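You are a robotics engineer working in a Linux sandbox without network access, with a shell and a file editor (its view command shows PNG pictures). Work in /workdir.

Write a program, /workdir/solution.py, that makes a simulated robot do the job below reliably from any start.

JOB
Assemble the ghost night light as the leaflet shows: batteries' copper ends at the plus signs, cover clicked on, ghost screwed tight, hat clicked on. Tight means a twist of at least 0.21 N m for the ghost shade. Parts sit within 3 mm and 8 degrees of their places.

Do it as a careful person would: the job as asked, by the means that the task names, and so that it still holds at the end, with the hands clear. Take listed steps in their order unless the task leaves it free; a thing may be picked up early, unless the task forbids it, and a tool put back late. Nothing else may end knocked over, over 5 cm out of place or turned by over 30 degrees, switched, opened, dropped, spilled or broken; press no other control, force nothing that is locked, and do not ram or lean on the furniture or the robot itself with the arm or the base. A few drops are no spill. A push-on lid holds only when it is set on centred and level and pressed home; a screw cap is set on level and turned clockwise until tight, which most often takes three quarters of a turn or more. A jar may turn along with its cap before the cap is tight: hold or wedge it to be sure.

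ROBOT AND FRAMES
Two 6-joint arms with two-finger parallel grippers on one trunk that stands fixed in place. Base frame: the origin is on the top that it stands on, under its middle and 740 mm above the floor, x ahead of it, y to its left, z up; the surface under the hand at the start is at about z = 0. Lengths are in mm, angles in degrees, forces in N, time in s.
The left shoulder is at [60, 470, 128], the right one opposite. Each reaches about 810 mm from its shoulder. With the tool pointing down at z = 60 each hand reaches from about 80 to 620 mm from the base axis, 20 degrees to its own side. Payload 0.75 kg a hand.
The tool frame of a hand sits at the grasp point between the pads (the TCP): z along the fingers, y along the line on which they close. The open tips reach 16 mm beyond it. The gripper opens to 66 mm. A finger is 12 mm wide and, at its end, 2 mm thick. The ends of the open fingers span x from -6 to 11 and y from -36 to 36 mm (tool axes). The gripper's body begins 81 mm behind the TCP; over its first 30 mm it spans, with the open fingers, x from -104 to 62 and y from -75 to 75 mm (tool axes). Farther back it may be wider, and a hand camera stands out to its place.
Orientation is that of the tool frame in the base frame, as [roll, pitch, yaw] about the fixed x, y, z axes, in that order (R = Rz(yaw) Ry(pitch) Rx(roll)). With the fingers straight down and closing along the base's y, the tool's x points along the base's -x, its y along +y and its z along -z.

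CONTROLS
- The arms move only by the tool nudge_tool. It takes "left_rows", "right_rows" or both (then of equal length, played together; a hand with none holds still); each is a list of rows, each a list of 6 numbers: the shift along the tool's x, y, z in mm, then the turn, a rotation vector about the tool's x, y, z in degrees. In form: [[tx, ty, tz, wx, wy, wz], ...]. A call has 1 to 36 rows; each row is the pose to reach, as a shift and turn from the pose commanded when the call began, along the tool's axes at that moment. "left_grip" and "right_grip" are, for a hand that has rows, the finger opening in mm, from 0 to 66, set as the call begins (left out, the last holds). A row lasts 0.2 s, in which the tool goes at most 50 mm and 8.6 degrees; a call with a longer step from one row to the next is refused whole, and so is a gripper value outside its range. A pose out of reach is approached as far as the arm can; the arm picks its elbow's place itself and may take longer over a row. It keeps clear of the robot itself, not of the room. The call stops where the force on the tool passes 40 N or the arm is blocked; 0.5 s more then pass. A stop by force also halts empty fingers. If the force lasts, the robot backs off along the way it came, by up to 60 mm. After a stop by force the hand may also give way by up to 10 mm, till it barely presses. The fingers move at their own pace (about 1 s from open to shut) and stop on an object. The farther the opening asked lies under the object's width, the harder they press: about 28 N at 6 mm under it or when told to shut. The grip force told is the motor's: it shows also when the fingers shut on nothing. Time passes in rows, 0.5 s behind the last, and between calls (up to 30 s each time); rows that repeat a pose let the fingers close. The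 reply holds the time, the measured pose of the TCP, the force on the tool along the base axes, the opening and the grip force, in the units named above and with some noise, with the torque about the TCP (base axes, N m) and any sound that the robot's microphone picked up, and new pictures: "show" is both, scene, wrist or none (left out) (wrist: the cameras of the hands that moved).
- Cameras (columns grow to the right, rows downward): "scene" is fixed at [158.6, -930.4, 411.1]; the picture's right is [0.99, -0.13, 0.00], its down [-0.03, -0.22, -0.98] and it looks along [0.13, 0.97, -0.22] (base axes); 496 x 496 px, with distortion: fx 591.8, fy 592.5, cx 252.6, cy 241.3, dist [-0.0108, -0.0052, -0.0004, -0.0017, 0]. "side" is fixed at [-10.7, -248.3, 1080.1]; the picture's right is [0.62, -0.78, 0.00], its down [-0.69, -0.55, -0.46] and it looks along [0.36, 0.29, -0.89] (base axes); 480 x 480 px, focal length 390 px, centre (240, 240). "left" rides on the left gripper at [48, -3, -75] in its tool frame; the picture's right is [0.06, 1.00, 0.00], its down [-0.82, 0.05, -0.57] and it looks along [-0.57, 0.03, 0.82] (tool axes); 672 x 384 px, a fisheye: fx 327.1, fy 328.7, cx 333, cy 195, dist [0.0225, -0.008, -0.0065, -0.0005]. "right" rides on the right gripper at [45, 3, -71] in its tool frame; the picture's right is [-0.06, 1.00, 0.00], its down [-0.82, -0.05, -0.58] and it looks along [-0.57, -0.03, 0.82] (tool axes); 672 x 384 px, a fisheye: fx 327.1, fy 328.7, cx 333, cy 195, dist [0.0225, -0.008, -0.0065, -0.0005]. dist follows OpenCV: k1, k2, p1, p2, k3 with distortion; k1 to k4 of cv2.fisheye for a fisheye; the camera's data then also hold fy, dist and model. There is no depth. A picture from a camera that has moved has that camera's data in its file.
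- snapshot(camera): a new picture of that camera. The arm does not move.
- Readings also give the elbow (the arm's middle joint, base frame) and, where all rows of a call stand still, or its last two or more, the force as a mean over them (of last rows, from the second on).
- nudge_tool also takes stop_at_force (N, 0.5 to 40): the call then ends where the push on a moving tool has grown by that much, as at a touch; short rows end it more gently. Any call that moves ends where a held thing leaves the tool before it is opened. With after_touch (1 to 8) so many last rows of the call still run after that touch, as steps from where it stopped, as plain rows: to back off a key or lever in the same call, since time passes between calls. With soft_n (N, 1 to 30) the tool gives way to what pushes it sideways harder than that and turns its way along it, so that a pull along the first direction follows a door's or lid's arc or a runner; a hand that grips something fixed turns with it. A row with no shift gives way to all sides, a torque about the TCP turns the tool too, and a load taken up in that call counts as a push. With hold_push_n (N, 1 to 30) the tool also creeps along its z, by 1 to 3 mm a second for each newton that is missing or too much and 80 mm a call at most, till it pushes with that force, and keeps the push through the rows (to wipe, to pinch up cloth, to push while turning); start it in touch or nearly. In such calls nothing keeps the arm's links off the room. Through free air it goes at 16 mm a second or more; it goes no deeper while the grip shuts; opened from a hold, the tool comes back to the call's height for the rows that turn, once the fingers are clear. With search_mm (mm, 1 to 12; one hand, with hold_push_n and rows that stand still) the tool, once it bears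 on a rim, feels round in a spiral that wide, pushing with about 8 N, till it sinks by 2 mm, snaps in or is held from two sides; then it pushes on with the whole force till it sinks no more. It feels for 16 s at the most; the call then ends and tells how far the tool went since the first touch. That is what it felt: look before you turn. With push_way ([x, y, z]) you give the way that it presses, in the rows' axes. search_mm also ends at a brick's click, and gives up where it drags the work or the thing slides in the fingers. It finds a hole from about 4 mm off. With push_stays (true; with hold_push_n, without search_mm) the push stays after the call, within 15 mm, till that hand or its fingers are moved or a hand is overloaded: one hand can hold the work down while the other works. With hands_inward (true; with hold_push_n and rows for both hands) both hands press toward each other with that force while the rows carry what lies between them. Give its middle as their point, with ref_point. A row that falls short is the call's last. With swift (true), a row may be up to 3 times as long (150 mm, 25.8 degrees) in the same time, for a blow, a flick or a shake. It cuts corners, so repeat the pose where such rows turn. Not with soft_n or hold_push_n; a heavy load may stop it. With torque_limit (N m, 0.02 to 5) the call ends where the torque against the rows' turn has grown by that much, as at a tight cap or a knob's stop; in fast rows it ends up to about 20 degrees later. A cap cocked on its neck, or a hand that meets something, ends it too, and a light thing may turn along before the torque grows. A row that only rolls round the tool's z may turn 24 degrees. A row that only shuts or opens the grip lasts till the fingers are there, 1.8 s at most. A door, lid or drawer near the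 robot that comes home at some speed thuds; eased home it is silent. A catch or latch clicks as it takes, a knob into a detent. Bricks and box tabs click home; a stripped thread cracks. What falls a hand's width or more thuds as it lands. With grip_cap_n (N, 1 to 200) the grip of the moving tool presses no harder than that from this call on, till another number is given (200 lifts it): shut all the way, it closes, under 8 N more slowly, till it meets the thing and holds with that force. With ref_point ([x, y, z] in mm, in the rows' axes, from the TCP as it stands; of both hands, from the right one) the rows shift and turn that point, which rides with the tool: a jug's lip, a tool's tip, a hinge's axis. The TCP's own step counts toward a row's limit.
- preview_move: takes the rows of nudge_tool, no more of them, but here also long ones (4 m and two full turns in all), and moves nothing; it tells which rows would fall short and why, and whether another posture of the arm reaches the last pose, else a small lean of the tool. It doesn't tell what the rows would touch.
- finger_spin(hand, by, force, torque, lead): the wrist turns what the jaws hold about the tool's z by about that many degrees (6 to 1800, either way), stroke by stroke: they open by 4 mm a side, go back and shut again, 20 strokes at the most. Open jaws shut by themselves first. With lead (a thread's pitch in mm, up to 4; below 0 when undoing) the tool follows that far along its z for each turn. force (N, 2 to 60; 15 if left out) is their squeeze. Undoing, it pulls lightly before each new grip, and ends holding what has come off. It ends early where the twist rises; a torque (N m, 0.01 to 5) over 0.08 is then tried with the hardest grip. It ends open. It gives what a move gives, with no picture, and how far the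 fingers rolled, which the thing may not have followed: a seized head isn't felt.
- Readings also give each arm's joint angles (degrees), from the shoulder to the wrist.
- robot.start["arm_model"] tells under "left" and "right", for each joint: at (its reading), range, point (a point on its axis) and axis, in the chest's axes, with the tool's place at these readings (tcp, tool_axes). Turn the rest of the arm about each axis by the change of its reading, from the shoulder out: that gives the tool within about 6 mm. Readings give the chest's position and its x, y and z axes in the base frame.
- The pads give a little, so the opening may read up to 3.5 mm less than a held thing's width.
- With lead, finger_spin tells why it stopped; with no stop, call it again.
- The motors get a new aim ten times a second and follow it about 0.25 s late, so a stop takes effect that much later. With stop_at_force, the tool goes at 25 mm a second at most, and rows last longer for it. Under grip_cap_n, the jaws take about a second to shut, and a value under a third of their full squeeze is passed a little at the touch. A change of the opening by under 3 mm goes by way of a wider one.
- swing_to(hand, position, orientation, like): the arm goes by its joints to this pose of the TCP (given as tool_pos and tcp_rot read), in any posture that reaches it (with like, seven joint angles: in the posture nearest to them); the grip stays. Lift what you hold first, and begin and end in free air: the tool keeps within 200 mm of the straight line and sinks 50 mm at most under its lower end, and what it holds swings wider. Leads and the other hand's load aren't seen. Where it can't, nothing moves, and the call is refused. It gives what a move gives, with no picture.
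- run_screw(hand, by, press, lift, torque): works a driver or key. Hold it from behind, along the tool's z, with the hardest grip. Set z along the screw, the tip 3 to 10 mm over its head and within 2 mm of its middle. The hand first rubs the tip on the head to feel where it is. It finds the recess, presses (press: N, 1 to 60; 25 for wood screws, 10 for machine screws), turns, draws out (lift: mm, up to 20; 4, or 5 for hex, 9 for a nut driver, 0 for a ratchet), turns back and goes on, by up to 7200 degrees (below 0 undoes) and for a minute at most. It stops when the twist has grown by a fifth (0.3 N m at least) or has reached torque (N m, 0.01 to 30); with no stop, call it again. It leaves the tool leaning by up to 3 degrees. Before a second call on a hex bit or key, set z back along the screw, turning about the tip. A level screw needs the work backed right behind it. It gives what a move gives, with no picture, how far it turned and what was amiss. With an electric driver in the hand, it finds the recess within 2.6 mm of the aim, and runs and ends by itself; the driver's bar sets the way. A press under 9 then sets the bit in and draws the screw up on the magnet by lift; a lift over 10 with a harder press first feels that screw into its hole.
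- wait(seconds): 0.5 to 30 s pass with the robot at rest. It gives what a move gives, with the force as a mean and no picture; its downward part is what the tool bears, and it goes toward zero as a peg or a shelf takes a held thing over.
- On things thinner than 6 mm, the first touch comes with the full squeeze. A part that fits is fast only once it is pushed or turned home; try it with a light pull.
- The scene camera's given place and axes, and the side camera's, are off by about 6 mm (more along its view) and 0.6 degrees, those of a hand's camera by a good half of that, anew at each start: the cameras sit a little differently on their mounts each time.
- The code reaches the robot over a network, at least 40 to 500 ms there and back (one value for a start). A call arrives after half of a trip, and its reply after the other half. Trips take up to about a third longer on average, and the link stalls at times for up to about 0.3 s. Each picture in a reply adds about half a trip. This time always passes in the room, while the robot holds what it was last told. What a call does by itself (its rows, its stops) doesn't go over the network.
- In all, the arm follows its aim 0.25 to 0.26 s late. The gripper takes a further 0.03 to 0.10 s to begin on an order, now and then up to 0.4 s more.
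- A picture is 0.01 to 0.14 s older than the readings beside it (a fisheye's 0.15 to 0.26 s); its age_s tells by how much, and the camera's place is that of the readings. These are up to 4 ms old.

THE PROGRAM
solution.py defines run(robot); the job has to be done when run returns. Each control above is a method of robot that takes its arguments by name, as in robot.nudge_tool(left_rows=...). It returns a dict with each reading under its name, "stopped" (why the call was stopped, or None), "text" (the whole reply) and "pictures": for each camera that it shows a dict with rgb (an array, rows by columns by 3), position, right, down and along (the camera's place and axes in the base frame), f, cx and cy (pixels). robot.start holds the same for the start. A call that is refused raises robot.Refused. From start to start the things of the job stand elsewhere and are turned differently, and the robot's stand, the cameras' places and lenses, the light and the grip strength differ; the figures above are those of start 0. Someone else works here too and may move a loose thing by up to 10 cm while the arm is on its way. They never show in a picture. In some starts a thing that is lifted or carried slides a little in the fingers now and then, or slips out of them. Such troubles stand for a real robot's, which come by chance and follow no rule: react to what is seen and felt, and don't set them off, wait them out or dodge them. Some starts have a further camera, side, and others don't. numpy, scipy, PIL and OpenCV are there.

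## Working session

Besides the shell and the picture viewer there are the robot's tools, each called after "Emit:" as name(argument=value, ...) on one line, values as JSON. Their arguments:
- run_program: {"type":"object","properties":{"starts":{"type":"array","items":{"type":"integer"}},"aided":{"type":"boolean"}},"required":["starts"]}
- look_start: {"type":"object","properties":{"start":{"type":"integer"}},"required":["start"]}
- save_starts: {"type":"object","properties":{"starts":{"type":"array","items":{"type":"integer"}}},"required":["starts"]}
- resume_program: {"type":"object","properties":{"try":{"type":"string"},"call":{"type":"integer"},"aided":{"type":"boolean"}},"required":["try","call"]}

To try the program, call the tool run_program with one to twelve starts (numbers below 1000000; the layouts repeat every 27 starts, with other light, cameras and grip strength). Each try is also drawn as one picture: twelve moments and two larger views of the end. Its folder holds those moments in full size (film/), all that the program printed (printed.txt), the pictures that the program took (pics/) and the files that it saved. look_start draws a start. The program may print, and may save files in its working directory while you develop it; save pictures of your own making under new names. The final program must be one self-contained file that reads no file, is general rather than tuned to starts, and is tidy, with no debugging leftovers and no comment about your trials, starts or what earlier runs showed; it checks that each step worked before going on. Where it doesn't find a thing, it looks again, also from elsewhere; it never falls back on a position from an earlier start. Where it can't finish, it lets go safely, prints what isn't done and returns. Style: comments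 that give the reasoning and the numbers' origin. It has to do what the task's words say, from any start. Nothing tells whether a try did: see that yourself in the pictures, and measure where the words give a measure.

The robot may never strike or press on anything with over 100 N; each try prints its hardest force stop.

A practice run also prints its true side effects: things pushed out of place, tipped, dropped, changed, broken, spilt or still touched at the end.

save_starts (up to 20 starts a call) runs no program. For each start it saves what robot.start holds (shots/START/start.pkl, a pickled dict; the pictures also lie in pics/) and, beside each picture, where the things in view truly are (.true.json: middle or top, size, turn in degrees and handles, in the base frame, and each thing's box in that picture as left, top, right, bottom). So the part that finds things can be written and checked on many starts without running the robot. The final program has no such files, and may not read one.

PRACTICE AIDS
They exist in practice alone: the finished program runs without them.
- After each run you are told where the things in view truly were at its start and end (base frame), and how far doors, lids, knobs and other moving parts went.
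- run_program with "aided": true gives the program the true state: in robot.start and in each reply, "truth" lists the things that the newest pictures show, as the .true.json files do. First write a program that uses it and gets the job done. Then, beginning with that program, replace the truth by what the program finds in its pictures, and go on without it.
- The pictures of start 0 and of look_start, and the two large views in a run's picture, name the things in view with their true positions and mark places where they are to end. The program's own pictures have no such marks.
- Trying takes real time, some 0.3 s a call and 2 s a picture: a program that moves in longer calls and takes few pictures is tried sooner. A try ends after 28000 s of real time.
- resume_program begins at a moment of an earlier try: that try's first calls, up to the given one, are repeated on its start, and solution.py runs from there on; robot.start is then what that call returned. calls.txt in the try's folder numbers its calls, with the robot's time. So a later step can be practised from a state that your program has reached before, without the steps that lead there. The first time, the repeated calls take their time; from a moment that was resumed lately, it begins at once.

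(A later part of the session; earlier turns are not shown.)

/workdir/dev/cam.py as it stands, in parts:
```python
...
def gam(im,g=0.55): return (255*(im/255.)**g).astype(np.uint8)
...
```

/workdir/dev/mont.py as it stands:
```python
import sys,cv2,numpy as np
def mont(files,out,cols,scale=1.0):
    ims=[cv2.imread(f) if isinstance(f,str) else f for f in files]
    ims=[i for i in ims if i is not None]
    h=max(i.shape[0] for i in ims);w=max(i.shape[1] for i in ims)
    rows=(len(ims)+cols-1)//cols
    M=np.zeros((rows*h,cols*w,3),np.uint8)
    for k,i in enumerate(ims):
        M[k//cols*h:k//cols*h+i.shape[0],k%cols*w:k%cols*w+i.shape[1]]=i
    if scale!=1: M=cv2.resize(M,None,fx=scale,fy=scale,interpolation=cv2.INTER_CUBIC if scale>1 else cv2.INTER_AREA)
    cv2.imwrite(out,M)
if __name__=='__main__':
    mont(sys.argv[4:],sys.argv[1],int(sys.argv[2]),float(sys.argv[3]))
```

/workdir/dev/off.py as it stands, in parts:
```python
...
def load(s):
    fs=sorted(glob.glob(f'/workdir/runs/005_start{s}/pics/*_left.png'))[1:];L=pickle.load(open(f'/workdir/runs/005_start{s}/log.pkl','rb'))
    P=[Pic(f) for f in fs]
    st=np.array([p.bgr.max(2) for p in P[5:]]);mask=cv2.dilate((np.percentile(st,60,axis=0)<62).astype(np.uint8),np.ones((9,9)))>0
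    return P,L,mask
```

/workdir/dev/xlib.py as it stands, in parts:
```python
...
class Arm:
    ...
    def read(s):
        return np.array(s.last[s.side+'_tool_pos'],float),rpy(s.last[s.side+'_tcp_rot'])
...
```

```bash
cd /workdir; sed 's/  */ /g' runs/006_start10/out.txt;  sed 's/  */ /g' runs/006_start12/out.txt | grep -v '^z'
```

```text
 t2.0 cmd [ 0. 0. 40.] at [-0.96 1.86 45.3 ] dq [-0.12 -0.34 -0.57 -0.3 0.81 0.31] F [-4. 0. 2.]
 t3.1 cmd [0. 0. 0.] at [0.58 0.56 8.2 ] dq [ 0.07 -0.49 -0.96 -0.3 1.04 0.13] F [3. 1. 6.]
tan t4.3 cmd [0. 1. 0.] at [0.22 0.63 5.9 ] dq [ 0.21 -0.4 -0.63 -0.3 0.72 0.27] F [ 1. -1. 5.]
tan t5.3 cmd [-0. 2. 0.] at [0.16 0.85 5.6 ] dq [ 0.32 -0.33 -0.65 -0.3 0.78 0.29] F [ 0. -0. 6.]
tan t6.5 cmd [0. 3. 0.] at [0.11 1.91 5.1 ] dq [ 0.31 -0.33 -0.57 -0.3 0.68 0.28] F [ 1. -1. 7.]
tan t7.8 cmd [0. 4. 0.] at [-0.01 3.32 4.9 ] dq [ 0.25 -0.34 -0.51 -0.3 0.64 0.22] F [ 4. -0. 5.]
tan t8.9 cmd [-0. 5. 0.] at [0.15 4.59 4.5 ] dq [ 0.21 -0.29 -0.49 -0.3 0.58 0.18] F [ 2. -1. 7.]
tan t10.1 cmd [0. 4. 0.] at [0.16 4.74 4.2 ] dq [ 0.04 -0.28 -0.45 -0.3 0.52 0.01] F [ 1. -0. 6.]
tan t11.1 cmd [0. 3. 0.] at [0.15 4.45 3.8 ] dq [-0.06 -0.2 -0.48 -0.3 0.57 0.01] F [-1. 1. 4.]
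tan t12.3 cmd [-0. 2. 0.] at [0.07 3.96 3.6 ] dq [-0.14 -0.2 -0.43 -0.3 0.53 -0.07] F [-1. 1. 4.]
tan t13.3 cmd [0. 1. 0.] at [-0.1 2.26 3. ] dq [-0.03 -0.15 -0.39 -0.31 0.53 -0.07] F [-7. 1. 1.]
tan t14.4 cmd [0. 0. 0.] at [0.02 0.85 3.2 ] dq [-0.02 -0.13 -0.45 -0.2 0.58 -0.08] F [-7. 1. -0.]
tan t15.6 cmd [-0. -1. 0.] at [0.07 0.21 3.1 ] dq [-0.08 -0.12 -0.45 -0.2 0.56 -0.13] F [-4. 2. 3.]
wait t18.5 cmd [-0. -1. 0.] at [ 0.14 -0. 2.6 ] dq [-0.04 -0.09 -0.39 -0.2 0.48 -0.1 ] F [-5. 0. 3.]
wait t29.4 cmd [-0. -1. 0.] at [ 0.41 -0.71 1.5 ] dq [ 0.06 0.07 -0.39 -0.21 0.41 -0.09] F [-4. 0. 2.]
wait t60.4 cmd [-0. -1. 0.] at [ 0.62 -0.93 -0.3 ] dq [ 0.09 0.32 -0.36 -0.21 0.34 -0.06] F [-1. 0. 0.]
z t61.5 cmd [ 0. 0. -3.] at [ 1.33 -0.94 -0.4 ] dq [ 0.24 0.19 -0.77 -0.21 0.67 0.09] F [ 2. -0. 5.]
z t62.6 cmd [ 0. 0. -6.] at [ 1.26 -0.87 -3.1 ] dq [ 0.23 0.1 -0.7 -0.21 0.6 0.08] F [ 6. -1. 6.]
z t63.7 cmd [ 0. 0. -9.] at [ 1.68 -0.88 -5. ] dq [ 0.23 -0.01 -0.77 -0.2 0.58 0.08] F [ 3. -1. 7.]
z t64.8 cmd [ 0. 0. -12.] at [ 1.47 -0.8 -7. ] dq [ 0.22 -0.17 -0.76 -0.2 0.63 0.07] F [ 3. -1. 6.]
z t66.0 cmd [ 0. 0. -9.] at [ 1.26 -0.73 -7.3 ] dq [ 0.21 -0.04 -0.28 -0.2 0.02 0.06] F [-5. -1. -1.]
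z t67.1 cmd [ 0. 0. -6.] at [-0.15 -0.56 -7.2 ] dq [ 0.19 0.15 0.03 -0.21 0.01 0.04] F [-10. -1. -5.]
z t68.2 cmd [ 0. 0. -3.] at [-0.99 -0.26 -6. ] dq [ 0.15 0.27 0.23 -0.21 -0. 0.1 ] F [-12. 1. -6.]
z t69.3 cmd [0. 0. 0.] at [-1.14 -0.55 -3.7 ] dq [ 0.19 0.4 0.2 -0.22 0.1 0.14] F [-10. 1. -6.]
z t70.5 cmd [0. 0. 3.] at [-1.43 -0.82 -1.7 ] dq [ 0.23 0.51 0.24 -0.22 0.14 0.18] F [-9. -0. -7.]
z t71.6 cmd [0. 0. 6.] at [-0.5 -0.49 1.4 ] dq [ 0.18 0.61 0.1 -0.22 0.09 0.13] F [-10. 0. -7.]
z t72.8 cmd [0. 0. 9.] at [-0.08 -0.35 3.6 ] dq [ 0.16 0.77 0.03 -0.22 0.09 0.11] F [-9. -0. -7.]
z t73.9 cmd [ 0. 0. 12.] at [-0.08 -0.64 6.2 ] dq [ 0.21 0.91 -0.07 -0.22 0.26 0.15] F [-8. -0. -7.]
from t76.5 cmd [0. 0. 0.] at [1.48 3.79 1.5 ] dq [-0.45 0.4 -0.83 -0.21 0.72 -0.4 ] F [8. 0. 5.]
dither t80.8 cmd [0. 0. 0.] at [ 0.48 -1.07 -4.2 ] dq [ 0.27 0.72 -0.13 -0.22 0.11 0.21] F [ 5. 1. -0.]
from t83.6 cmd [0. 0. 0.] at [ 0.89 -1.78 -3.9 ] dq [ 0.42 0.65 -0.1 -0.31 -0.05 0.39] F [10. -1. 4.]
dither t87.9 cmd [0. 0. 0.] at [ 1.63 0.04 -3.1 ] dq [ 0.15 0.68 -0.31 -0.32 0.02 0.02] F [9. 1. 3.]
from t90.6 cmd [0. 0. 0.] at [ 5.16 -0.02 -8.3 ] dq [ 0.16 1.76 -0.73 -0.32 -0.33 0.04] F [16. 1. 0.]
dither t94.9 cmd [0. 0. 0.] at [ 1.06 -0.23 -6. ] dq [ 0.2 0.97 -0.11 -0.32 -0.06 0.07] F [13. 1. 3.]
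from t97.7 cmd [0. 0. 0.] at [-5.94 -0.17 1.1 ] dq [ 0.18 -1.07 1.2 -0.31 -0.04 0.15] F [-14. 1. -3.]
dither t102.0 cmd [0. 0. 0.] at [-0.2 0.5 -3.9] dq [ 0.04 0.58 -0. -0.22 0.12 -0.11] F [-4. 0. -4.]
 t2.1 cmd [ 0. 0. 40.] at [-3.52 0.63 43. ] dq [ 0.01 -0.79 0.45 -0.2 0.24 0.53] F [-9. -0. -1.]
 t3.3 cmd [0. 0. 0.] at [0.58 0.7 5. ] dq [-0.01 -0.55 -0.24 -0.19 0.09 -0.06] F [1. 1. 5.]
tan t4.5 cmd [0. 1. 0.] at [0.15 0.56 3.6 ] dq [ 0.16 -0.57 0.06 -0.19 -0.19 0. ] F [ 1. -1. 4.]
tan t5.8 cmd [-0. 2. 0.] at [0.39 2.19 2.7 ] dq [ 0.07 -0.43 0.04 -0.19 -0.22 -0.09] F [-0. -0. 2.]
tan t7.1 cmd [0. 3. 0.] at [0.13 3.04 2.7 ] dq [ 0.09 -0.41 0.02 -0.19 -0.11 -0.07] F [-5. -1. 0.]
tan t8.4 cmd [0. 4. 0.] at [0.28 3.88 2.7 ] dq [ 0.11 -0.39 -0.02 -0.19 -0.1 -0.04] F [-5. -0. 2.]
tan t9.8 cmd [-0. 5. 0.] at [0.23 4.8 2.4 ] dq [ 0.12 -0.38 0.04 -0.19 -0.16 -0.03] F [-4. -1. 0.]
tan t11.1 cmd [0. 4. 0.] at [0.16 5.02 2.2 ] dq [-0.06 -0.38 0.08 -0.19 -0.2 -0.21] F [-5. -0. -1.]
tan t12.4 cmd [0. 3. 0.] at [0.16 4.74 2.2 ] dq [-0.16 -0.38 0.08 -0.19 -0.2 -0.32] F [-4. 0. 1.]
tan t13.7 cmd [-0. 2. 0.] at [-0.01 3.32 2.2 ] dq [-0.1 -0.35 0.04 -0.19 -0.09 -0.35] F [-5. 1. -1.]
tan t14.9 cmd [0. 1. 0.] at [-0.02 2.9 2.2 ] dq [-0.18 -0.35 0.04 -0.19 -0.09 -0.44] F [-2. 1. 2.]
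tan t16.3 cmd [0. 0. 0.] at [0.11 2.19 2. ] dq [-0.23 -0.32 0.04 -0.19 -0.12 -0.38] F [-1. 1. 2.]
tan t17.8 cmd [-0. -1. 0.] at [0.01 0.57 1.8 ] dq [-0.13 -0.33 0.09 -0.2 -0.16 -0.29] F [1. 1. 1.]
wait t20.8 cmd [-0. -1. 0.] at [-0.21 0.36 1.6 ] dq [-0.1 -0.3 0.09 -0.2 -0.09 -0.36] F [-1. 1. 2.]
wait t31.8 cmd [-0. -1. 0.] at [-0.57 -0.13 1.1 ] dq [-0.08 -0.28 0.16 -0.1 -0.08 -0.36] F [-1. 0. -1.]
wait t62.8 cmd [-0. -1. 0.] at [-0.93 -0.62 0.2 ] dq [-0. -0.18 0.2 -0.1 -0.02 -0.28] F [-1. -0. 0.]
from t80.8 cmd [0. 0. 0.] at [-0.44 -0.7 -0.5 ] dq [ 0.16 0.07 0.01 -0.11 0.12 -0.02] F [10. 0. 5.]
dither t85.3 cmd [0. 0. 0.] at [ 0.43 0.42 -0.8 ] dq [-0.01 0.24 -0.16 -0.11 0.12 0.02] F [3. 0. 1.]
from t88.2 cmd [0. 0. 0.] at [ 0.22 -3.68 -2.2 ] dq [ 0.59 0.2 0.16 -0.1 -0.27 0.62] F [10. -0. 4.]
dither t92.6 cmd [0. 0. 0.] at [ 0.15 0.56 -2. ] dq [-0.03 0.37 -0.1 -0.11 0.13 -0. ] F [10. -1. 5.]
from t95.7 cmd [0. 0. 0.] at [ 2.75 -0.69 -9.1 ] dq [ 0.16 1.36 -0.03 -0.11 -0.63 0.18] F [15. -0. -0.]
dither t100.1 cmd [0. 0. 0.] at [-1.21 -0.61 -5.6 ] dq [ 0.2 0.54 0.39 -0.22 -0.13 0.25] F [-1. 1. -2.]
from t103.1 cmd [0. 0. 0.] at [-3.69 -0.78 0.9 ] dq [ 0.22 -0.52 0.52 -0.21 0.3 0.27] F [-13. -1. -3.]
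dither t107.7 cmd [0. 0. 0.] at [-0.5 -0.34 -1.1 ] dq [ 0.1 0.15 0.02 -0.11 0.13 0.13] F [ 1. -0. 2.]
```

```bash
cd /workdir; mkdir -p src
cat > src/10_geometry.py <<'E'
import cv2
import numpy as np
from scipy.spatial.transform import Rotation

# ------------------------------------------------------------------ geometry
# Poses are 4 x 4 matrices in mm. A "step" is six numbers: a shift in mm and a
# rotation vector in degrees.

X, Y, Z = np.eye(3)
DEG = np.pi / 180
inv = np.linalg.inv
norm = np.linalg.norm


def shift(*xyz):
    pose = np.eye(4)
    pose[:3, 3] = np.hstack(xyz)
    return pose


def turn(vector):
    pose = np.eye(4)
    pose[:3, :3] = cv2.Rodrigues(np.asarray(vector, float) * DEG)[0]
    return pose


def from_step(step):
    return shift(step[:3]) @ turn(step[3:])


def to_step(pose):
    return np.r_[pose[:3, 3], Rotation.from_matrix(pose[:3, :3]).as_rotvec(degrees=True)]


def carry(pose, points):
    return np.asarray(points, float) @ pose[:3, :3].T + pose[:3, 3]


def gap(goal, pose):
    """The step, along the outer axes, that takes pose to goal."""
    return np.r_[goal[:3, 3] - pose[:3, 3], to_step(goal @ inv(pose))[3:]]


def moved(pose, step):
    """The pose after such a step; it turns about its own origin."""
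    return shift(pose[:3, 3] + step[:3]) @ turn(step[3:]) @ shift(-pose[:3, 3]) @ pose


def raised(pose, height):
    return shift(0, 0, height) @ pose


def tilt_of(pose):
    return np.arccos(np.clip(pose[2, 2], -1, 1)) / DEG


def bearing(vector):
    return np.arctan2(vector[1], vector[0]) / DEG


def unit(vectors):
    return vectors / (norm(vectors, axis=-1, keepdims=True) + 1e-12)


def wrapped(angle, period=360):
    return (angle + period / 2) % period - period / 2


E
cat > src/20_shapes.py <<'E'
# -------------------------------------------------------------------- shapes
# A thing is a stack of convex layers. Each layer has a colour, and each colour
# a mix of log R, G, B that is higher inside the layer than round it. Differences
# of logarithms don't depend on the lamp's strength or the camera's colour cast.

CONTRASTS = {
    "dark": (-0.33, -0.33, -0.33),
    "hollow": (-0.33, -0.33, -0.33),
    "purple": (0.35, -0.8, 0.45),
    "wood": (0.7, 0.0, -0.7),
    "orange": (0.7, 0.0, -0.7),
    "green": (-0.55, 0.8, -0.35),
    "mark": (0.0, 1.0, -0.3),
    "white": (0.6, 0.25, 0.15),
}
COLOURS = list(CONTRASTS)
# Shaded white is darker than the table and lit white is brighter: either sign counts.
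EITHER_WAY = COLOURS.index("white")


def ring(radius, z, count=48):
    angle = np.arange(count) * 2 * np.pi / count
    return np.c_[radius * np.cos(angle), radius * np.sin(angle), np.full(count, z)]


def lathe(*profile):
    return np.vstack([ring(radius, z) for radius, z in profile])


def slab(half_x, half_y, *heights, chamfer=0.0, at=(0, 0)):
    corners = {(half_x - chamfer, half_y), (half_x, half_y - chamfer)}
    return np.array([(at[0] + sx * x, at[1] + sy * y, z) for x, y in sorted(corners)
                     for sx in (-1, 1) for sy in (-1, 1) for z in heights], float)


class Layer:
    """A convex piece. Its outline is sampled `count` times, or at its own points if
    count is None; `keep` picks the samples that really show as edges."""

    def __init__(self, points, colour, count, keep=None):
        self.points, self.colour, self.count, self.keep = points, colour, count, keep


class Shape:
    """Layers in the order in which they hide one another, the top one last."""

    def __init__(self, *layers, side_by_side=False):
        self.layers, self.side_by_side = layers, side_by_side
        self.points = np.vstack([layer.points for layer in layers])
        self.middle = (self.points.min(0) + self.points.max(0)) / 2

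    def rims(self, eye):
        """Each layer with its silhouette's corners, anticlockwise as seen from eye,
        and the projection that was used for them."""
        along = unit(self.middle - eye)
        right = unit(np.cross(along, X if abs(along[0]) < 0.8 else Y))
        axes = np.c_[right, np.cross(right, along), along]

        def flat(points):
            seen = (points - eye) @ axes
            return (seen[:, :2] / seen[:, 2:] * 300).astype(np.float32)

        layers = self.layers
        if self.side_by_side:
            joint = layers[0].points[:, 0].max()
            layers = layers if eye[0] > joint else layers[::-1]
        return [(layer, layer.points[cv2.convexHull(flat(layer.points), returnPoints=False)[:, 0]])
                for layer in layers], flat

    def outline(self, eye):
        """Edge points in sight from eye, their directions and their colours' numbers."""
        rims, flat = self.rims(eye)
        polygons = [flat(rim) for _, rim in rims]
        found = []
        for i, (layer, rim) in enumerate(rims):
            if layer.count is None:
                points = layer.points
                ways = np.roll(points, -1, 0) - np.roll(points, 1, 0)
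            else:
                points, ways = along_polygon(rim, polygons[i], layer.count)
            keep = layer.keep(points, eye) if layer.keep else np.ones(len(points), bool)
            spots = flat(points)
            for j, (other, _) in enumerate(rims):
                if j > i or (j < i and other.colour == layer.colour and not layer.keep):
                    keep &= depth_inside(polygons[j], spots) < -0.7
            found.append((points[keep], unit(ways[keep]), np.full(keep.sum(), COLOURS.index(layer.colour))))
        return [np.concatenate(column) for column in zip(*found)]


def along_polygon(corners, seen, count):
    """Points on a closed polygon, evenly spread over its length as seen."""
    sides = np.roll(corners, -1, 0) - corners
    lengths = norm(np.roll(seen, -1, 0) - seen, axis=1) + 1e-9
    ends = np.cumsum(lengths)
    at = (np.arange(count) + 0.5) / max(count, 1) * ends[-1]
    side = np.searchsorted(ends, at)
    return corners[side] + sides[side] * (1 - (ends[side] - at) / lengths[side])[:, None], sides[side]


def depth_inside(polygon, spots):
    """How far spots lie inside an anticlockwise convex polygon (below 0: outside)."""
    sides = unit(np.roll(polygon, -1, 0) - polygon)
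    away = spots[:, None] - polygon
    return (sides[:, 0] * away[..., 1] - sides[:, 1] * away[..., 0]).min(1, initial=np.inf)


E
cat > src/30_picture.py <<'E'
# ------------------------------------------------------------------ pictures

class Fit:
    """A shape's pose in the camera's axes. `weight` is the inverse covariance of a step
    in the shape's own axes, `match` the share of its outline in sight that lies on an
    edge, `seen` the share in sight."""

    def __init__(self, pose, weight, match, seen):
        self.pose, self.weight, self.match, self.seen = pose, weight, match, seen


class Picture:
    """One picture of a hand's fisheye camera."""

    def __init__(self, data):
        self.focal = np.array([data["f"], data.get("fy", data["f"])])
        self.centre = np.array([data["cx"], data["cy"]]) + 0.4
        self.bend = np.asarray(data["dist"], float)
        self.rgb = cv2.GaussianBlur(np.asarray(data["rgb"], np.float32), (0, 0), 0.6)
        # The added grey keeps the grain in deep shade from passing for edges.
        self.log = np.log(self.rgb + 20)
        self.height, self.width = self.log.shape[:2]
        rows, columns = np.indices((self.height, self.width))
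        # The lens leaves the corners black from about 1.1 focal lengths out.
        self.hidden = np.hypot(columns - self.centre[0], rows - self.centre[1]) > 1.08 * self.focal[0]
        self.pose = None
        self._slopes, self._masks = {}, {}

    def _stretch(self, angle):
        return np.polyval(np.r_[self.bend[::-1], 1], angle ** 2)

    def pixels(self, points):
        off_axis = np.hypot(points[..., 0], points[..., 1]) + 1e-9
        angle = np.minimum(np.arctan2(off_axis, points[..., 2]), 1.45)
        return points[..., :2] * (angle * self._stretch(angle) / off_axis)[..., None] * self.focal + self.centre

    def rays(self, pixels):
        flat = (np.asarray(pixels, float) - self.centre) / self.focal
        angle = radius = norm(flat, axis=-1, keepdims=True) + 1e-12
        for _ in range(5):
            angle = radius / self._stretch(angle)
        return np.concatenate([flat * np.sin(angle) / radius, np.cos(angle)], -1)

    def ground(self, pixels, height):
        """Where the rays of these pixels meet the level at that height."""
        rays = self.rays(pixels) @ self.pose[:3, :3].T
        return self.pose[:3, 3] + rays * (height - self.pose[2, 3]) / np.minimum(rays[..., 2:], -1e-3)

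    def pixels_of(self, places):
        return self.pixels(carry(inv(self.pose), places))

    def value_at(self, image, pixels):
        column, row = np.moveaxis(np.rint(pixels).astype(int), -1, 0)
        return image[row.clip(0, self.height - 1), column.clip(0, self.width - 1)]

    def in_sight(self, pixels):
        inside = ((pixels > 2) & (pixels < (self.width - 3, self.height - 3))).all(-1)
        return inside & ~self.value_at(self.hidden, pixels)

    def paint(self, shape, pose):
        """For each pixel the number of the shape's colour there, else -1."""
        canvas = np.full((self.height, self.width), -1, np.int16)
        for layer, rim in shape.rims(inv(pose)[:3, 3])[0]:
            # Straight sides are curved in a fisheye, so they are drawn in pieces.
            pieces = np.linspace(rim, np.roll(rim, -1, 0), 8, endpoint=False, axis=1).reshape(-1, 3)
            cv2.fillPoly(canvas, [np.rint(self.pixels(carry(pose, pieces))).astype(np.int32)],
                         COLOURS.index(layer.colour))
        return canvas

    def hide(self, shape, pose, margin=4):
        covered = (self.paint(shape, pose) >= 0).astype(np.uint8)
        self.hidden = self.hidden | (cv2.dilate(covered, np.ones((2 * margin + 1,) * 2, np.uint8)) > 0)

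    def mask(self, colour):
        """Pixels that may be of that colour. The bounds lie between the parts' hues and
        those of the blue mat, the wood and the grey table, with room for a colour cast."""
        if not self._masks:
            red, green, blue = np.moveaxis(cv2.GaussianBlur(self.rgb, (0, 0), 0.7) + 4, -1, 0)
            light = np.percentile(green[~self.hidden], 75)
            self._masks = {
                "green": (green > 1.3 * red) & (green > 1.15 * blue),
                "orange": (red > 1.45 * green) & (green > 1.1 * blue),
                "wood": (red > 1.12 * green) & (red > 1.55 * blue),
                "purple": (blue > 1.25 * green) & (red > 1.05 * green),
                "dark": (green < 0.55 * light) & (red < 1.6 * green) & (green < 1.3 * red) & (blue < 1.4 * green),
                "white": (green > 0.22 * light) & (red > 0.93 * green) & (red < 1.25 * green)
                & (blue > 0.8 * green) & (blue < 1.15 * green),
            }
        return self._masks.get(colour)

    def blobs(self, colour, least=6):
        """Middles and areas, in pixels, of the patches of a colour."""
        _, _, stats, middles = cv2.connectedComponentsWithStats((self.mask(colour) & ~self.hidden).astype(np.uint8))
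        return [(middle, area) for middle, area in zip(middles[1:], stats[1:, cv2.CC_STAT_AREA]) if area >= least]

    def colour_match(self, shape, pose):
        """The least share, over the shape's colours, of pixels that have the colour they should."""
        canvas = self.paint(shape, pose)
        shares = []
        for colour in {layer.colour for layer in shape.layers}:
            area = cv2.erode((canvas == COLOURS.index(colour)).astype(np.uint8), np.ones((3, 3), np.uint8)) > 0
            area &= ~self.hidden
            if area.sum() >= 8 and self.mask(colour) is not None:
                shares.append(self.mask(colour)[area].mean())
        return min(shares, default=0.0)

    def _trace(self, shape, pose):
        points, ways, colours = shape.outline(inv(pose)[:3, 3])
        pixels = self.pixels(carry(pose, points))
        along = unit(self.pixels(carry(pose, points + 0.1 * ways)) - pixels)
        return points, pixels, np.c_[along[:, 1], -along[:, 0]], colours

    def _slope(self, colour):
        if colour not in self._slopes:
            mix = cv2.GaussianBlur(self.log @ np.float32(CONTRASTS[COLOURS[colour]]), (0, 0), 1.2)
            # Taking off a wider blur leaves sharp edges and drops soft shadows.
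            mix -= 0.8 * cv2.GaussianBlur(mix, (0, 0), 5)
            slope = (cv2.Sobel(mix, -1, 1, 0) + 1j * cv2.Sobel(mix, -1, 0, 1)) / 8
            slope[self.hidden] = slope[[0, -1]] = slope[:, [0, -1]] = 0
            self._slopes[colour] = slope
        return self._slopes[colour]

    def slide(self, shape, pose, reach):
        """Slide the outline over the picture by up to `reach` pixels. Gives the best
        score (0 to 1) and the pose that goes with it."""
        _, pixels, inward, colours = self._trace(shape, pose)
        span = np.arange(-(reach // 2), reach // 2 + 1) * 2
        offsets = np.stack(np.meshgrid(span, span), -1).reshape(-1, 2)
        score = np.zeros(len(offsets))
        for colour in set(colours):
            mine = colours == colour
            slope = self.value_at(self._slope(colour), pixels[mine, None] + offsets)
            slope = slope * (inward[mine] @ (1, -1j)).astype(np.complex64)[:, None]
            across, full = (abs(slope.real), 0.012) if colour == EITHER_WAY else (slope.real, 0.035)
            score += np.clip((across - 1.5 * abs(slope.imag)) / full, 0, 1).sum(0)
        # Of equal scores, the nearest wins.
        best = np.argmax(score * (1 - 0.001 * norm(offsets, axis=1)))
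        middle = carry(pose, shape.middle)
        ray = self.rays(self.pixels(middle) + offsets[best])
        return score[best] / max(len(pixels), 1), shift(ray * norm(middle) - middle) @ pose

    def _edges(self, pixels, inward, colours, reach):
        """For each outline point, how far inward its edge lies and whether there is one."""
        steps = np.arange(-reach - 1.5, reach + 1.6, 0.5)
        profile = 0
        for aside in (-1.3, 0, 1.3):
            at = pixels[:, None] + steps[:, None] * inward[:, None] + aside * (inward[:, ::-1] * (-1, 1))[:, None]
            profile += cv2.remap(self.log, at.astype(np.float32), None, cv2.INTER_CUBIC,
                                 borderMode=cv2.BORDER_REPLICATE) / 3
        rise, steps = profile[:, 4:] - profile[:, :-4], steps[2:-2]
        strength = np.einsum("nsc,nc->ns", rise, np.array(list(CONTRASTS.values()))[colours])
        either = colours == EITHER_WAY
        strength[either] = norm(rise[either], axis=2)
        before, here, after = strength[:, :-2], strength[:, 1:-1], strength[:, 2:]
        peaks = np.where((here >= before) & (here > after) & (here > 0.05), here, 0)
        best = np.arange(len(pixels)), np.argmax(peaks * np.exp(-(steps[1:-1] / reach) ** 2), 1)
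        between = (before - after)[best] / (2 * (before - 2 * here + after)[best] - 1e-9)
        return steps[1:-1][best[1]] + 0.5 * between.clip(-1, 1), peaks[best] > 0

    def fit(self, shape, expected, spread, start=None, reaches=(6, 4, 3, 2, 2)):
        """Pull the shape's outline onto the picture's edges. The pose is known beforehand
        as `expected`, to within the step `spread` along the shape's own axes."""
        pose = expected if start is None else start
        prior = np.diag(1 / np.square(np.asarray(spread, float)))
        for reach in reaches:
            points, pixels, inward, colours = self._trace(shape, pose)
            visible = self.in_sight(pixels)
            if visible.sum() < 8:
                return Fit(pose, np.zeros((6, 6)), 0.0, 0.0)
            distance, found = self._edges(pixels, inward, colours, reach)
            edges = pixels + distance[:, None] * inward
            points, inward, edges = (column[found & visible] for column in (points, inward, edges))
            for _ in range(4):
                pixels = self.pixels(carry(pose, points))
                miss = ((edges - pixels) * inward).sum(1)
                by_shift = np.stack([((self.pixels(carry(pose, points + 0.01 * axis)) - pixels) * inward).sum(1)
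                                     for axis in (X, Y, Z)], 1) / 0.01
                rates = np.c_[by_shift, np.cross(points, by_shift) * DEG]
                # Cauchy weights; an edge counts as good to 0.7 px, as neighbours err alike.
                trust = 2 / (1 + (miss / (reach / 4)) ** 2)
                weight = rates.T @ (rates * trust[:, None])
                pull = rates.T @ (trust * miss) - prior @ to_step(inv(expected) @ pose)
                pose = pose @ from_step(np.linalg.solve(weight + prior, pull))
        return Fit(pose, weight, (abs(miss) < 1.2).sum() / visible.sum(), visible.mean())


E
cat > src/40_kin.py <<'E'
# ---------------------------------------------------------------- kinematics
# The links' lengths and the shoulder joint's zero are those of robot.start["arm_model"].

UPPER_ARM, FOREARM, HAND, SHOULDER_ZERO = 306.0, 300.0, 200.0, 11.23
SHOULDER = np.array([60.0, 470.0, 128.0])
JOINT_LOW = np.array([-175, -104, 2, -175, -105, -175])
JOINT_HIGH = np.array([175, 70, 178, 175, 126, 175])


def tool_pose(place, heading, lean=0.0):
    """Fingers down at a place, the camera looking toward `heading`; a lean above 0
    points the fingers that way too."""
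    return shift(place) @ turn(Z * heading) @ turn(Y * (180 - lean))


def joints_for(pose):
    """The left arm's six angles for a pose of its tool, or None out of reach."""
    wrist = carry(pose, -HAND * Z) - SHOULDER
    reach = norm(wrist)
    if not 100 < reach < UPPER_ARM + FOREARM:
        return None
    upper = np.arccos(wrist[2] / reach) - np.arccos((UPPER_ARM**2 + reach**2 - FOREARM**2) / (2 * UPPER_ARM * reach))
    elbow = np.arccos((reach**2 - UPPER_ARM**2 - FOREARM**2) / (2 * UPPER_ARM * FOREARM))
    rest = inv(turn(Z * bearing(wrist)) @ turn(Y * (upper + elbow) / DEG)) @ pose
    return np.array([-bearing(wrist), upper / DEG - SHOULDER_ZERO, elbow / DEG + SHOULDER_ZERO,
                     -bearing(rest[:, 2]), tilt_of(rest), -bearing(rest[2, :2] * (-1, 1))])


def reachable(pose):
    """Within the joints' ranges, and clear of the stretched elbow and the straight
    wrist, where the arm steers badly."""
    joints = joints_for(pose)
    return (joints is not None and (joints > JOINT_LOW + 7).all() and (joints < JOINT_HIGH - 7).all()
            and joints[2] > 34 and joints[4] > 15 and abs(joints[3]) < 80)


class Calibration:
    """Where the tool truly is for a reading. Each link of the chain may be a little off
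    (joint zeros, the foot's place and tilt, lengths); every sight of the night light's
    base, which stays where it is, tells more about by how much."""

    # Index of the step's entry (0-2 shifts, 3-5 turns), nominal value, joint, its sign, spread.
    CHAIN = [(0, SHOULDER[0], 0, 0, 3.0), (1, SHOULDER[1], 0, 0, 3.0), (2, SHOULDER[2], 0, 0, 3.0),
             (3, 0, 0, 0, 0.4), (4, 0, 0, 0, 0.4), (5, 0, 0, -1, 0.7),
             (4, SHOULDER_ZERO, 1, 1, 0.6), (2, UPPER_ARM, 0, 0, 1.5),
             (4, -SHOULDER_ZERO, 2, 1, 0.6), (2, FOREARM, 0, 0, 1.5),
             (5, 0, 3, -1, 2.5), (4, 0, 4, 1, 2.5), (5, 0, 5, -1, 2.5), (2, HAND, 0, 0, 1.0),
             (0, 0, 0, 0, 0.6), (1, 0, 0, 0, 0.6), (3, 0, 0, 0, 0.2), (4, 0, 0, 0, 0.2)]
    SPREAD = np.array([link[4] for link in CHAIN] + [50, 50, 20])
    # What such a chain leaves unexplained, in mm and degrees.
    LEFT_OVER = np.diag(np.square([0.5, 0.5, 0.5, 0.15, 0.15, 0.15]))

    def __init__(self):
        self.errors = np.zeros(len(self.SPREAD))
        self.sights = []
        self.first_base = None

    @property
    def base(self):
        x, y, yaw = self.errors[-3:]
        return self.first_base @ shift(x, y, 0) @ turn(Z * yaw)

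    def _frames(self, joints):
        frames = [np.eye(4)]
        for (entry, value, joint, sign, _), error in zip(self.CHAIN, self.errors):
            frames.append(frames[-1] @ from_step(np.eye(6)[entry] * (value + sign * joints[joint] + error)))
        return frames[1:]

    def true(self, reading):
        joints = joints_for(reading)
        return reading if joints is None else self._frames(joints)[-1]

    def reading(self, true):
        guess = true
        for _ in range(3):
            guess = guess @ inv(self.true(guess)) @ true
        return guess

    def learn(self, reading, base_in_tool, weight):
        joints = joints_for(reading)
        if joints is None:
            return
        if self.first_base is None:
            self.first_base = level(self.true(reading) @ base_in_tool, 0)
        self.sights.append((joints, base_in_tool, inv(inv(weight + 1e-6 * np.eye(6)) + self.LEFT_OVER)))
        for _ in range(3 if len(self.sights) < 8 else 1):
            normal = np.diag(self.SPREAD ** -2.0)
            pull = -normal @ self.errors
            to_base = inv(self.base)
            for joints, seen, weight in self.sights:
                frames = to_base @ np.array(self._frames(joints))
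                miss = to_step(frames[-1] @ seen)
                rates = np.zeros((6, len(self.errors)))
                for i, (frame, (entry, *_)) in enumerate(zip(frames, self.CHAIN)):
                    axis = frame[:3, entry % 3]
                    rates[:, i] = np.r_[axis, 0, 0, 0] if entry < 3 else np.r_[np.cross(frame[:3, 3], axis) * DEG, axis]
                rates[(0, 1, 5), (-3, -2, -1)] = -1
                # Once there are enough sights, one that disagrees with the rest counts less.
                if len(self.sights) > 4:
                    weight = weight / np.sqrt(1 + miss @ weight @ miss / 20)
                normal += rates.T @ weight @ rates
                pull -= rates.T @ weight @ miss
            self.errors += np.linalg.solve(normal, pull)


def level(pose, height):
    """The upright pose at that height with the same place and yaw."""
    return shift(pose[:2, 3], height) @ turn(Z * bearing(pose[:, 0]))


E
cat > src/25_models.py <<'E'
# The kit's sizes, in mm, measured in the hand camera's pictures.
BASE_TOP = 30.0
BED_X, SIGN_Y = 15.0, 37.6
BATTERY_RADIUS = 7.2

FRAME = Layer(slab(57, 57, 0, 12.3), "wood", 72)


def base_shape(plus_ends=None):
    """The open base in its wooden frame. The beds run along y; plus_ends gives, for the
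    bed at -x and the one at +x, the sign of y at the plus sign."""
    layers = [FRAME,
              Layer(slab(44, 44, 12, BASE_TOP, chamfer=6.1), "purple", 80, lambda p, eye: p[:, 2] > 14),
              Layer(slab(37.9, 31, BASE_TOP), "hollow", 56, far_wall_shows)]
    for x, end in zip((-BED_X, BED_X), plus_ends or ()):
        layers += [Layer(slab(1.4, 4.2, 30.6, at=(x, -end * SIGN_Y)), "mark", 10),
                   Layer(slab(1.4, 4.2, 30.6, at=(x, end * SIGN_Y)), "orange", 10),
                   Layer(slab(4.2, 1.4, 30.6, at=(x, end * SIGN_Y)), "orange", 10)]
    return Shape(*layers)


def far_wall_shows(points, eye):
    """The hollow is surely darker than the rim only where its wall faces the camera."""
    outward = np.trunc(points[:, :2] / (37.8, 30.9))
    return ((points[:, :2] - eye[:2]) * outward).sum(1) > 0.08 * eye[2]


class FingerEdges:
    """The straight edges of the fingers' silhouettes, in the tool's axes; y counts
    outward from a pad. Triangulated from pictures at several openings."""

    LINES = [((-25.4, 6.77, -52), (-1.0, -0.1, 13.8), 24), ((-1.0, -0.1, 13.8), (8.1, -0.2, 13.5), 5),
             ((7.96, 1.61, 16), (18.72, 24.14, -37), 20)]
    middle = np.zeros(3)

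    def __init__(self, opening):
        self.opening = opening

    def outline(self, eye):
        points, ways = [], []
        for side in (-1, 1):
            for start, end, count in self.LINES:
                start, end = (np.add(point, Y * self.opening / 2) * (1, side, 1) for point in (start, end))
                points.append(np.linspace(start, end, count + 4)[2:-2])
                ways.append(np.tile(unit(start - end) * side, (count, 1)))
        points = np.vstack(points)
        return points, np.vstack(ways), np.full(len(points), COLOURS.index("dark"))


BLADE = np.array([(-1, 0, 14), (8, 0, 14), (8, 2, 15), (18.7, 24, -37), (20, 5, -40), (-25.4, 6.8, -52),
                  (-30, 8, -64), (22, 8, -66), (20, 30, -62)])
KNUCKLE = np.array([(x, y, z) for x, z in ((19, -37), (24, -43), (27.5, -49), (27, -56), (22, -68), (0, -66))
                    for y in (7, 27.5)])


def finger_shapes(opening):
    return [Shape(Layer((part + Y * opening / 2) * (1, side, 1), "dark", 0))
            for part in (BLADE, KNUCKLE) for side in (-1, 1)]


E
cat > dev/build.sh <<'E'
#!/bin/sh
cd /workdir; cat src/[0-8]*.py > dev/sol.py; cat dev/sol.py "$@" > solution.py
E
chmod +x dev/build.sh; dev/build.sh
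cat > dev/t.py <<'E'
import json,glob,pickle,sys,time
from sol import *
import sol
from mont import mont
from cam import gam,crop
np.set_printoptions(precision=2,suppress=True,linewidth=170)
def rd(r,side='left'):
    T=shift(r[side+'_tool_pos']);T[:3,:3]=Rotation.from_euler('xyz',r[side+'_tcp_rot'],degrees=True).as_matrix();return T
def loadpic(f):
    d=json.load(open(f[:-4]+'.json'));bgr=cv2.imread(f);d['rgb']=bgr[...,::-1];p=Picture(d);p.bgr=bgr;p.file=f;p.data=d
    p.given=shift(d['position']);p.given[:3,:3]=Rotation.from_matrix(np.array([d['right'],d['down'],d['along']]).T).as_matrix();return p
def overlay(p,items,k=2,g=.6,hid=False,box=None):
    im=gam(p.bgr,g)
    if hid: im[p.hidden]=im[p.hidden]*[1,.7,.7]
    im=cv2.resize(im,None,fx=k,fy=k,interpolation=cv2.INTER_CUBIC)
    for sh,T in items:
        _,px,n,c=p._trace(sh,T);v=p.in_sight(px);d,ok=p._edges(px,n,c,2)
        for u,a,b in zip(px,v,ok&(abs(d)<1.2)):
            cv2.circle(im,tuple(int(z) for z in np.round(((u+.5)*k-.5)*8)),10,((0,255,0) if b else (0,0,255)) if a else (255,128,0),-1,cv2.LINE_AA,3)
    if box: im=im[int(box[1]*k):int(box[3]*k),int(box[0]*k):int(box[2]*k)]
    return im
def mountfit(p,M0,w):
    F=FingerEdges(w);sc,T=p.slide(F,inv(M0),40)
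    return p.fit(F,inv(M0),[4,4,4,.2,.2,.2],T,(20,14,10,6,4,2,2))
E
cat > /tmp/a.py <<'E'
from t import *
for side in('left','right'):
    E=[]
    for s in range(30):
        st=pickle.load(open(f'shots/{s}/start.pkl','rb'));p=loadpic(f'shots/{s}/pics/000_{side}.png');M0=inv(rd(st,side))@p.given
        f=mountfit(p,M0,66);E.append(np.r_[gap(inv(f.pose),M0),f.match,inv(f.pose)[:3,3]])
    E=np.array(E);print(side,E.mean(0),E.std(0),E[:,6].min(),abs(E).max(0))
ims=[]
fs=sorted(glob.glob('runs/005_start3/pics/*_left.png'))[1:];L=pickle.load(open('runs/005_start3/log.pkl','rb'))
for i in(0,2,3):
    p=loadpic(fs[i]);r=L[i]['r'];M0=inv(rd(r))@p.given;w=r['left_grip_width'];f=mountfit(p,M0,w);print(gap(inv(f.pose),M0),f.match)
    for sh in finger_shapes(w):p.hide(sh,f.pose)
    ims.append(overlay(p,[],.9,hid=True))
mont(ims,'/tmp/m.png',3)
E
time ./py /tmp/a.py
```

```text
left [  0.76  -0.35  -0.91  -0.17  -0.06  -0.09   0.96  48.62  -3.21 -76.2 ] [2.82 1.94 2.87 0.18 0.14 0.26 0.1  2.79 1.76 2.87] 0.5204081632653061 [ 6.65  4.61  9.09  0.51  0.41  1.04  1.   54.6   7.22 84.42]
right [  0.47   0.45  -1.46   0.03  -0.07   0.08   0.93  48.38   3.37 -75.7 ] [2.53 2.28 2.83 0.17 0.15 0.35 0.11 2.45 2.32 2.8 ] 0.6326530612244898 [ 4.83  5.81  6.88  0.42  0.39  0.89  1.   52.6   9.2  81.18]
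[ 2.37 -0.12 -2.72 -0.05 -0.19  0.08] 0.9693877551020408
[ 2.15 -0.28 -2.61 -0.12 -0.13  0.01] 0.9591836734693877
[ 1.75  0.02 -1.54 -0.05 -0.17 -0.  ] 0.90625
real	0m4.228s
user	0m3.688s
sys	0m0.323s
```

View /tmp/m.png

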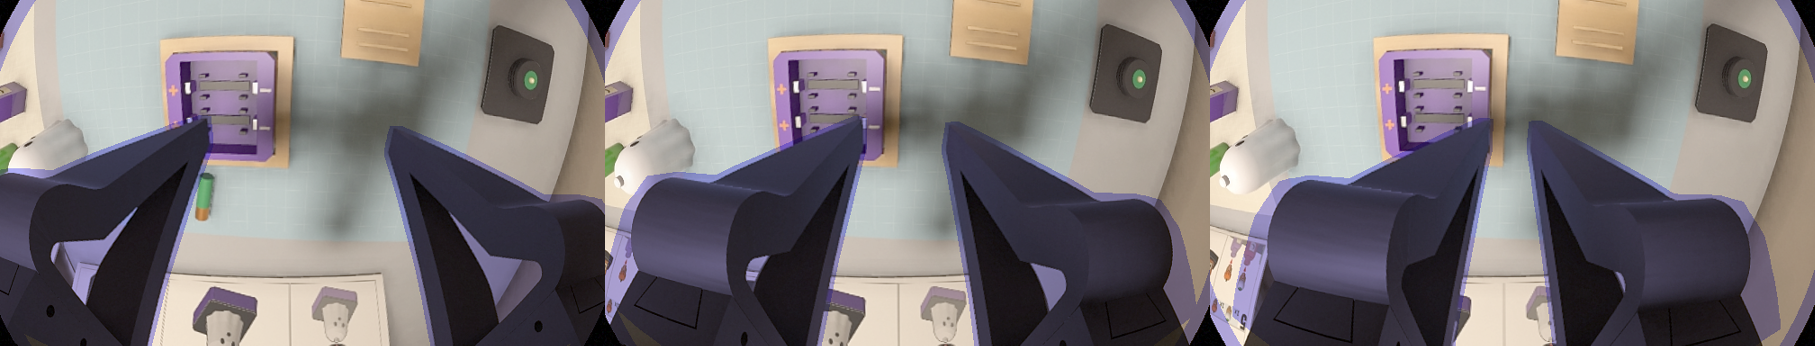

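```bash
cd /workdir; python3 - <<'E'
import re
s=open('src/25_models.py').read()
s=s.replace("""[((-25.4, 6.77, -52), (-1.0, -0.1, 13.8), 24), ((-1.0, -0.1, 13.8), (8.1, -0.2, 13.5), 5),
             ((7.96, 1.61, 16), (18.72, 24.14, -37), 20)]""","""[((-25.8, 6.77, -50.6), (-1.4, -0.1, 15.2), 24), ((-1.4, -0.1, 15.2), (7.7, -0.2, 14.9), 5),
             ((7.56, 1.61, 17.4), (18.32, 24.14, -35.6), 20)]""")
s=s.replace("""[(-1, 0, 14), (8, 0, 14), (8, 2, 15), (18.7, 24, -37), (20, 5, -40), (-25.4, 6.8, -52),
                  (-30, 8, -64), (22, 8, -66), (20, 30, -62)]""","""[(-1.4, 0, 15.2), (7.7, 0, 15.2), (7.7, 2, 16), (18.3, 24, -35.6), (19.5, 5, -38.5),
                  (-25.8, 6.8, -50.6), (-30, 8, -63), (22, 8, -65), (20, 30, -61)]""")
s=s.replace("((19, -37), (24, -43), (27.5, -49), (27, -56), (22, -68), (0, -66))","((18.5, -35.5), (23.5, -41.5), (27, -47.5), (26, -54), (20, -70), (0, -68))")
s+='''
def battery_piece(start, end):
    return carry(turn(Y * 90), lathe((BATTERY_RADIUS, start), (BATTERY_RADIUS, end)))


# A battery lies along its x, the copper end toward +x. The other parts stand on their origin.
BATTERY = Shape(Layer(battery_piece(-25, 8.5), "green", 56), Layer(battery_piece(8.5, 24), "orange", 32),
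                side_by_side=True)
COVER = Shape(Layer(slab(44, 44, 4, 8, chamfer=6.1), "dark", 90),
              Layer(lathe((18, 8), (18, 20)), "dark", 24),
              Layer(ring(8, 20.5), "green", 20))
HAT = Shape(Layer(lathe((26, 0), (26, 2)), "dark", 60),
            Layer(lathe((14, 2), (14, 9)), "orange", 30),
            Layer(lathe((13, 9), (0.5, 46)), "dark", 40))
GHOST = Shape(Layer(lathe((29, 0), (22, 68), (20, 77), (15, 85), (6, 90)), "white", 90),
              Layer(lathe((4.5, 90), (4.5, 96)), "white", 12))


'''
open('src/25_models.py','w').write(s)
E
dev/build.sh; cat > dev/calib5.py <<'E'
from t import *
res={}
for s,B in {0:(311,233),1:(361,183),3:(361,183),5:(311,183),10:(311,183)}.items():
    fs=sorted(glob.glob(f'runs/005_start{s}/pics/*_left.png'))[1:];L=pickle.load(open(f'runs/005_start{s}/log.pkl','rb'))
    p=loadpic(fs[0]);M=inv(mountfit(p,inv(rd(L[0]['r']))@p.given,66).pose)
    C=Calibration();base=shift(*B,0);S=base_shape((-1,-1));E=[];t0=time.time()
    for f,l in list(zip(fs,L))[5:]:
        p=loadpic(f);r=rd(l['r']);p.pose=C.true(r)@M
        for sh in finger_shapes(66):p.hide(sh,inv(M))
        T0=inv(p.pose)@base;sc,T=p.slide(S,T0,40 if len(E)<4 else 12)
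        F=p.fit(S,T,[10,10,10,3,3,3],T,(8,6,4,3,2,2));E.append(np.r_[gap(p.pose@F.pose,base),F.match,F.seen,sc])
        C.learn(r,M@F.pose,F.weight);base=C.base
    E=np.array(E);print(s,'t',(time.time()-t0)/len(E),'pred err first',abs(E[2:8,:6]).max(0),'later',E[8:,:6].std(0),'match',E[:,6:].mean(0),E[:,6:].min(0));print('   ',C.errors,to_step(C.base))
    res[s]=(C,M)
pickle.dump(res,open('dev/cal5.pkl','wb'))
E
./py dev/calib5.py; cat > /tmp/a.py <<'E'
from t import *
C,M=pickle.load(open('dev/cal5.pkl','rb'))[0]
fs=sorted(glob.glob('runs/004_start0/pics/*_left.png'));st=pickle.load(open('shots/0/start.pkl','rb'));M0=inv(rd(st))@loadpic(fs[0]).given
W=C.base@shift(-311,-233,0)
O={'c':(COVER,shift(282,473,0)@turn(Z*116)),'g':(GHOST,shift(331,64,0)),'h':(HAT,shift(188,18,0)),'b':(BATTERY,shift(185,245,7.2)@turn(Z*-142))}
ims=[]
for i,k,z in((9,'c',2.4),(10,'c',2.2),(11,'g',3.2),(12,'h',3.8),(13,'b',4),(8,'c',4)):
    p=loadpic(fs[i]);p.pose=C.true(p.given@inv(M0))@M;sh,T=O[k];T=inv(p.pose)@W@T;c=p.pixels(carry(T,sh.middle));h=320/z
    x0=np.clip(c[0]-h,0,672-2*h);y0=np.clip(c[1]-h*.85,0,384-1.7*h)
    ims.append(overlay(p,[(sh,T)],z,.5,box=(x0,y0,x0+2*h,y0+1.7*h)))
mont(ims,'/tmp/m.png',3)
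E
./py /tmp/a.py
```

```text
0 t 0.12608287141129776 pred err first [1.54 1.49 0.74 0.86 1.23 0.36] later [0.73 0.81 1.15 0.63 0.37 0.19] match [0.97 0.82 0.71] [0.81 0.54 0.47]
    [-0.03 -0.   -0.96 -0.22 -0.23 -0.01  0.6   0.62 -0.48  1.23  0.81 -0.34 -1.38 -0.65  0.76  0.04  0.12  0.01  8.86  0.97  1.3 ] [316.32 232.98   0.     0.     0.     0.22]
1 t 0.13247804383973819 pred err first [3.28 1.19 2.26 0.88 1.   0.46] later [0.7  0.83 1.16 0.52 0.32 0.12] match [0.96 0.76 0.66] [0.83 0.42 0.39]
    [-0.03  0.02 -1.31 -0.09 -0.58 -0.    0.89  2.67 -0.54  1.66  0.6  -0.49  1.86  0.65  0.9   0.17  0.25 -0.12  7.33 -4.26 -1.8 ] [367.9  182.08   0.     0.     0.     0.12]
3 t 0.1296971166456068 pred err first [1.67 1.24 2.32 0.66 0.51 0.29] later [0.75 0.8  1.01 0.85 0.41 0.16] match [0.97 0.75 0.65] [0.84 0.32 0.3 ]
    [-0.01  0.03 -0.15 -0.39 -0.18  0.01  0.39  1.88  0.02  1.5  -0.51 -0.58  0.84  0.46  0.51 -0.39  0.08 -0.17  2.06 -8.06 -0.62] [363.58 179.18   0.     0.     0.    -0.12]
5 t 0.12871657191096125 pred err first [2.17 2.29 2.22 3.17 0.7  0.33] later [1.28 0.84 1.68 0.26 0.43 0.15] match [0.96 0.83 0.71] [0.84 0.52 0.47]
    [ -0.03   0.04  -0.49  -0.26  -0.84   0.     1.18   2.05  -0.29   0.66  -0.1   -1.86   1.94   0.59   1.09  -0.24  -0.09  -0.17   9.53 -10.88  -1.64] [319.27 180.43   0.     0.     0.    -0.02]
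10 t 0.12865187670733477 pred err first [2.28 1.15 1.58 0.6  0.39 0.27] later [0.89 0.91 1.21 0.53 0.41 0.22] match [0.96 0.81 0.68] [0.88 0.36 0.29]
    [ -0.01   0.1    0.05  -0.45   0.08   0.01   0.29   2.23  -0.13   0.61  -3.25  -2.31  -1.76   0.56   0.75   0.36   0.19  -0.27   4.15 -26.6    2.8 ] [314.89 174.26   0.     0.     0.    -1.18]
```

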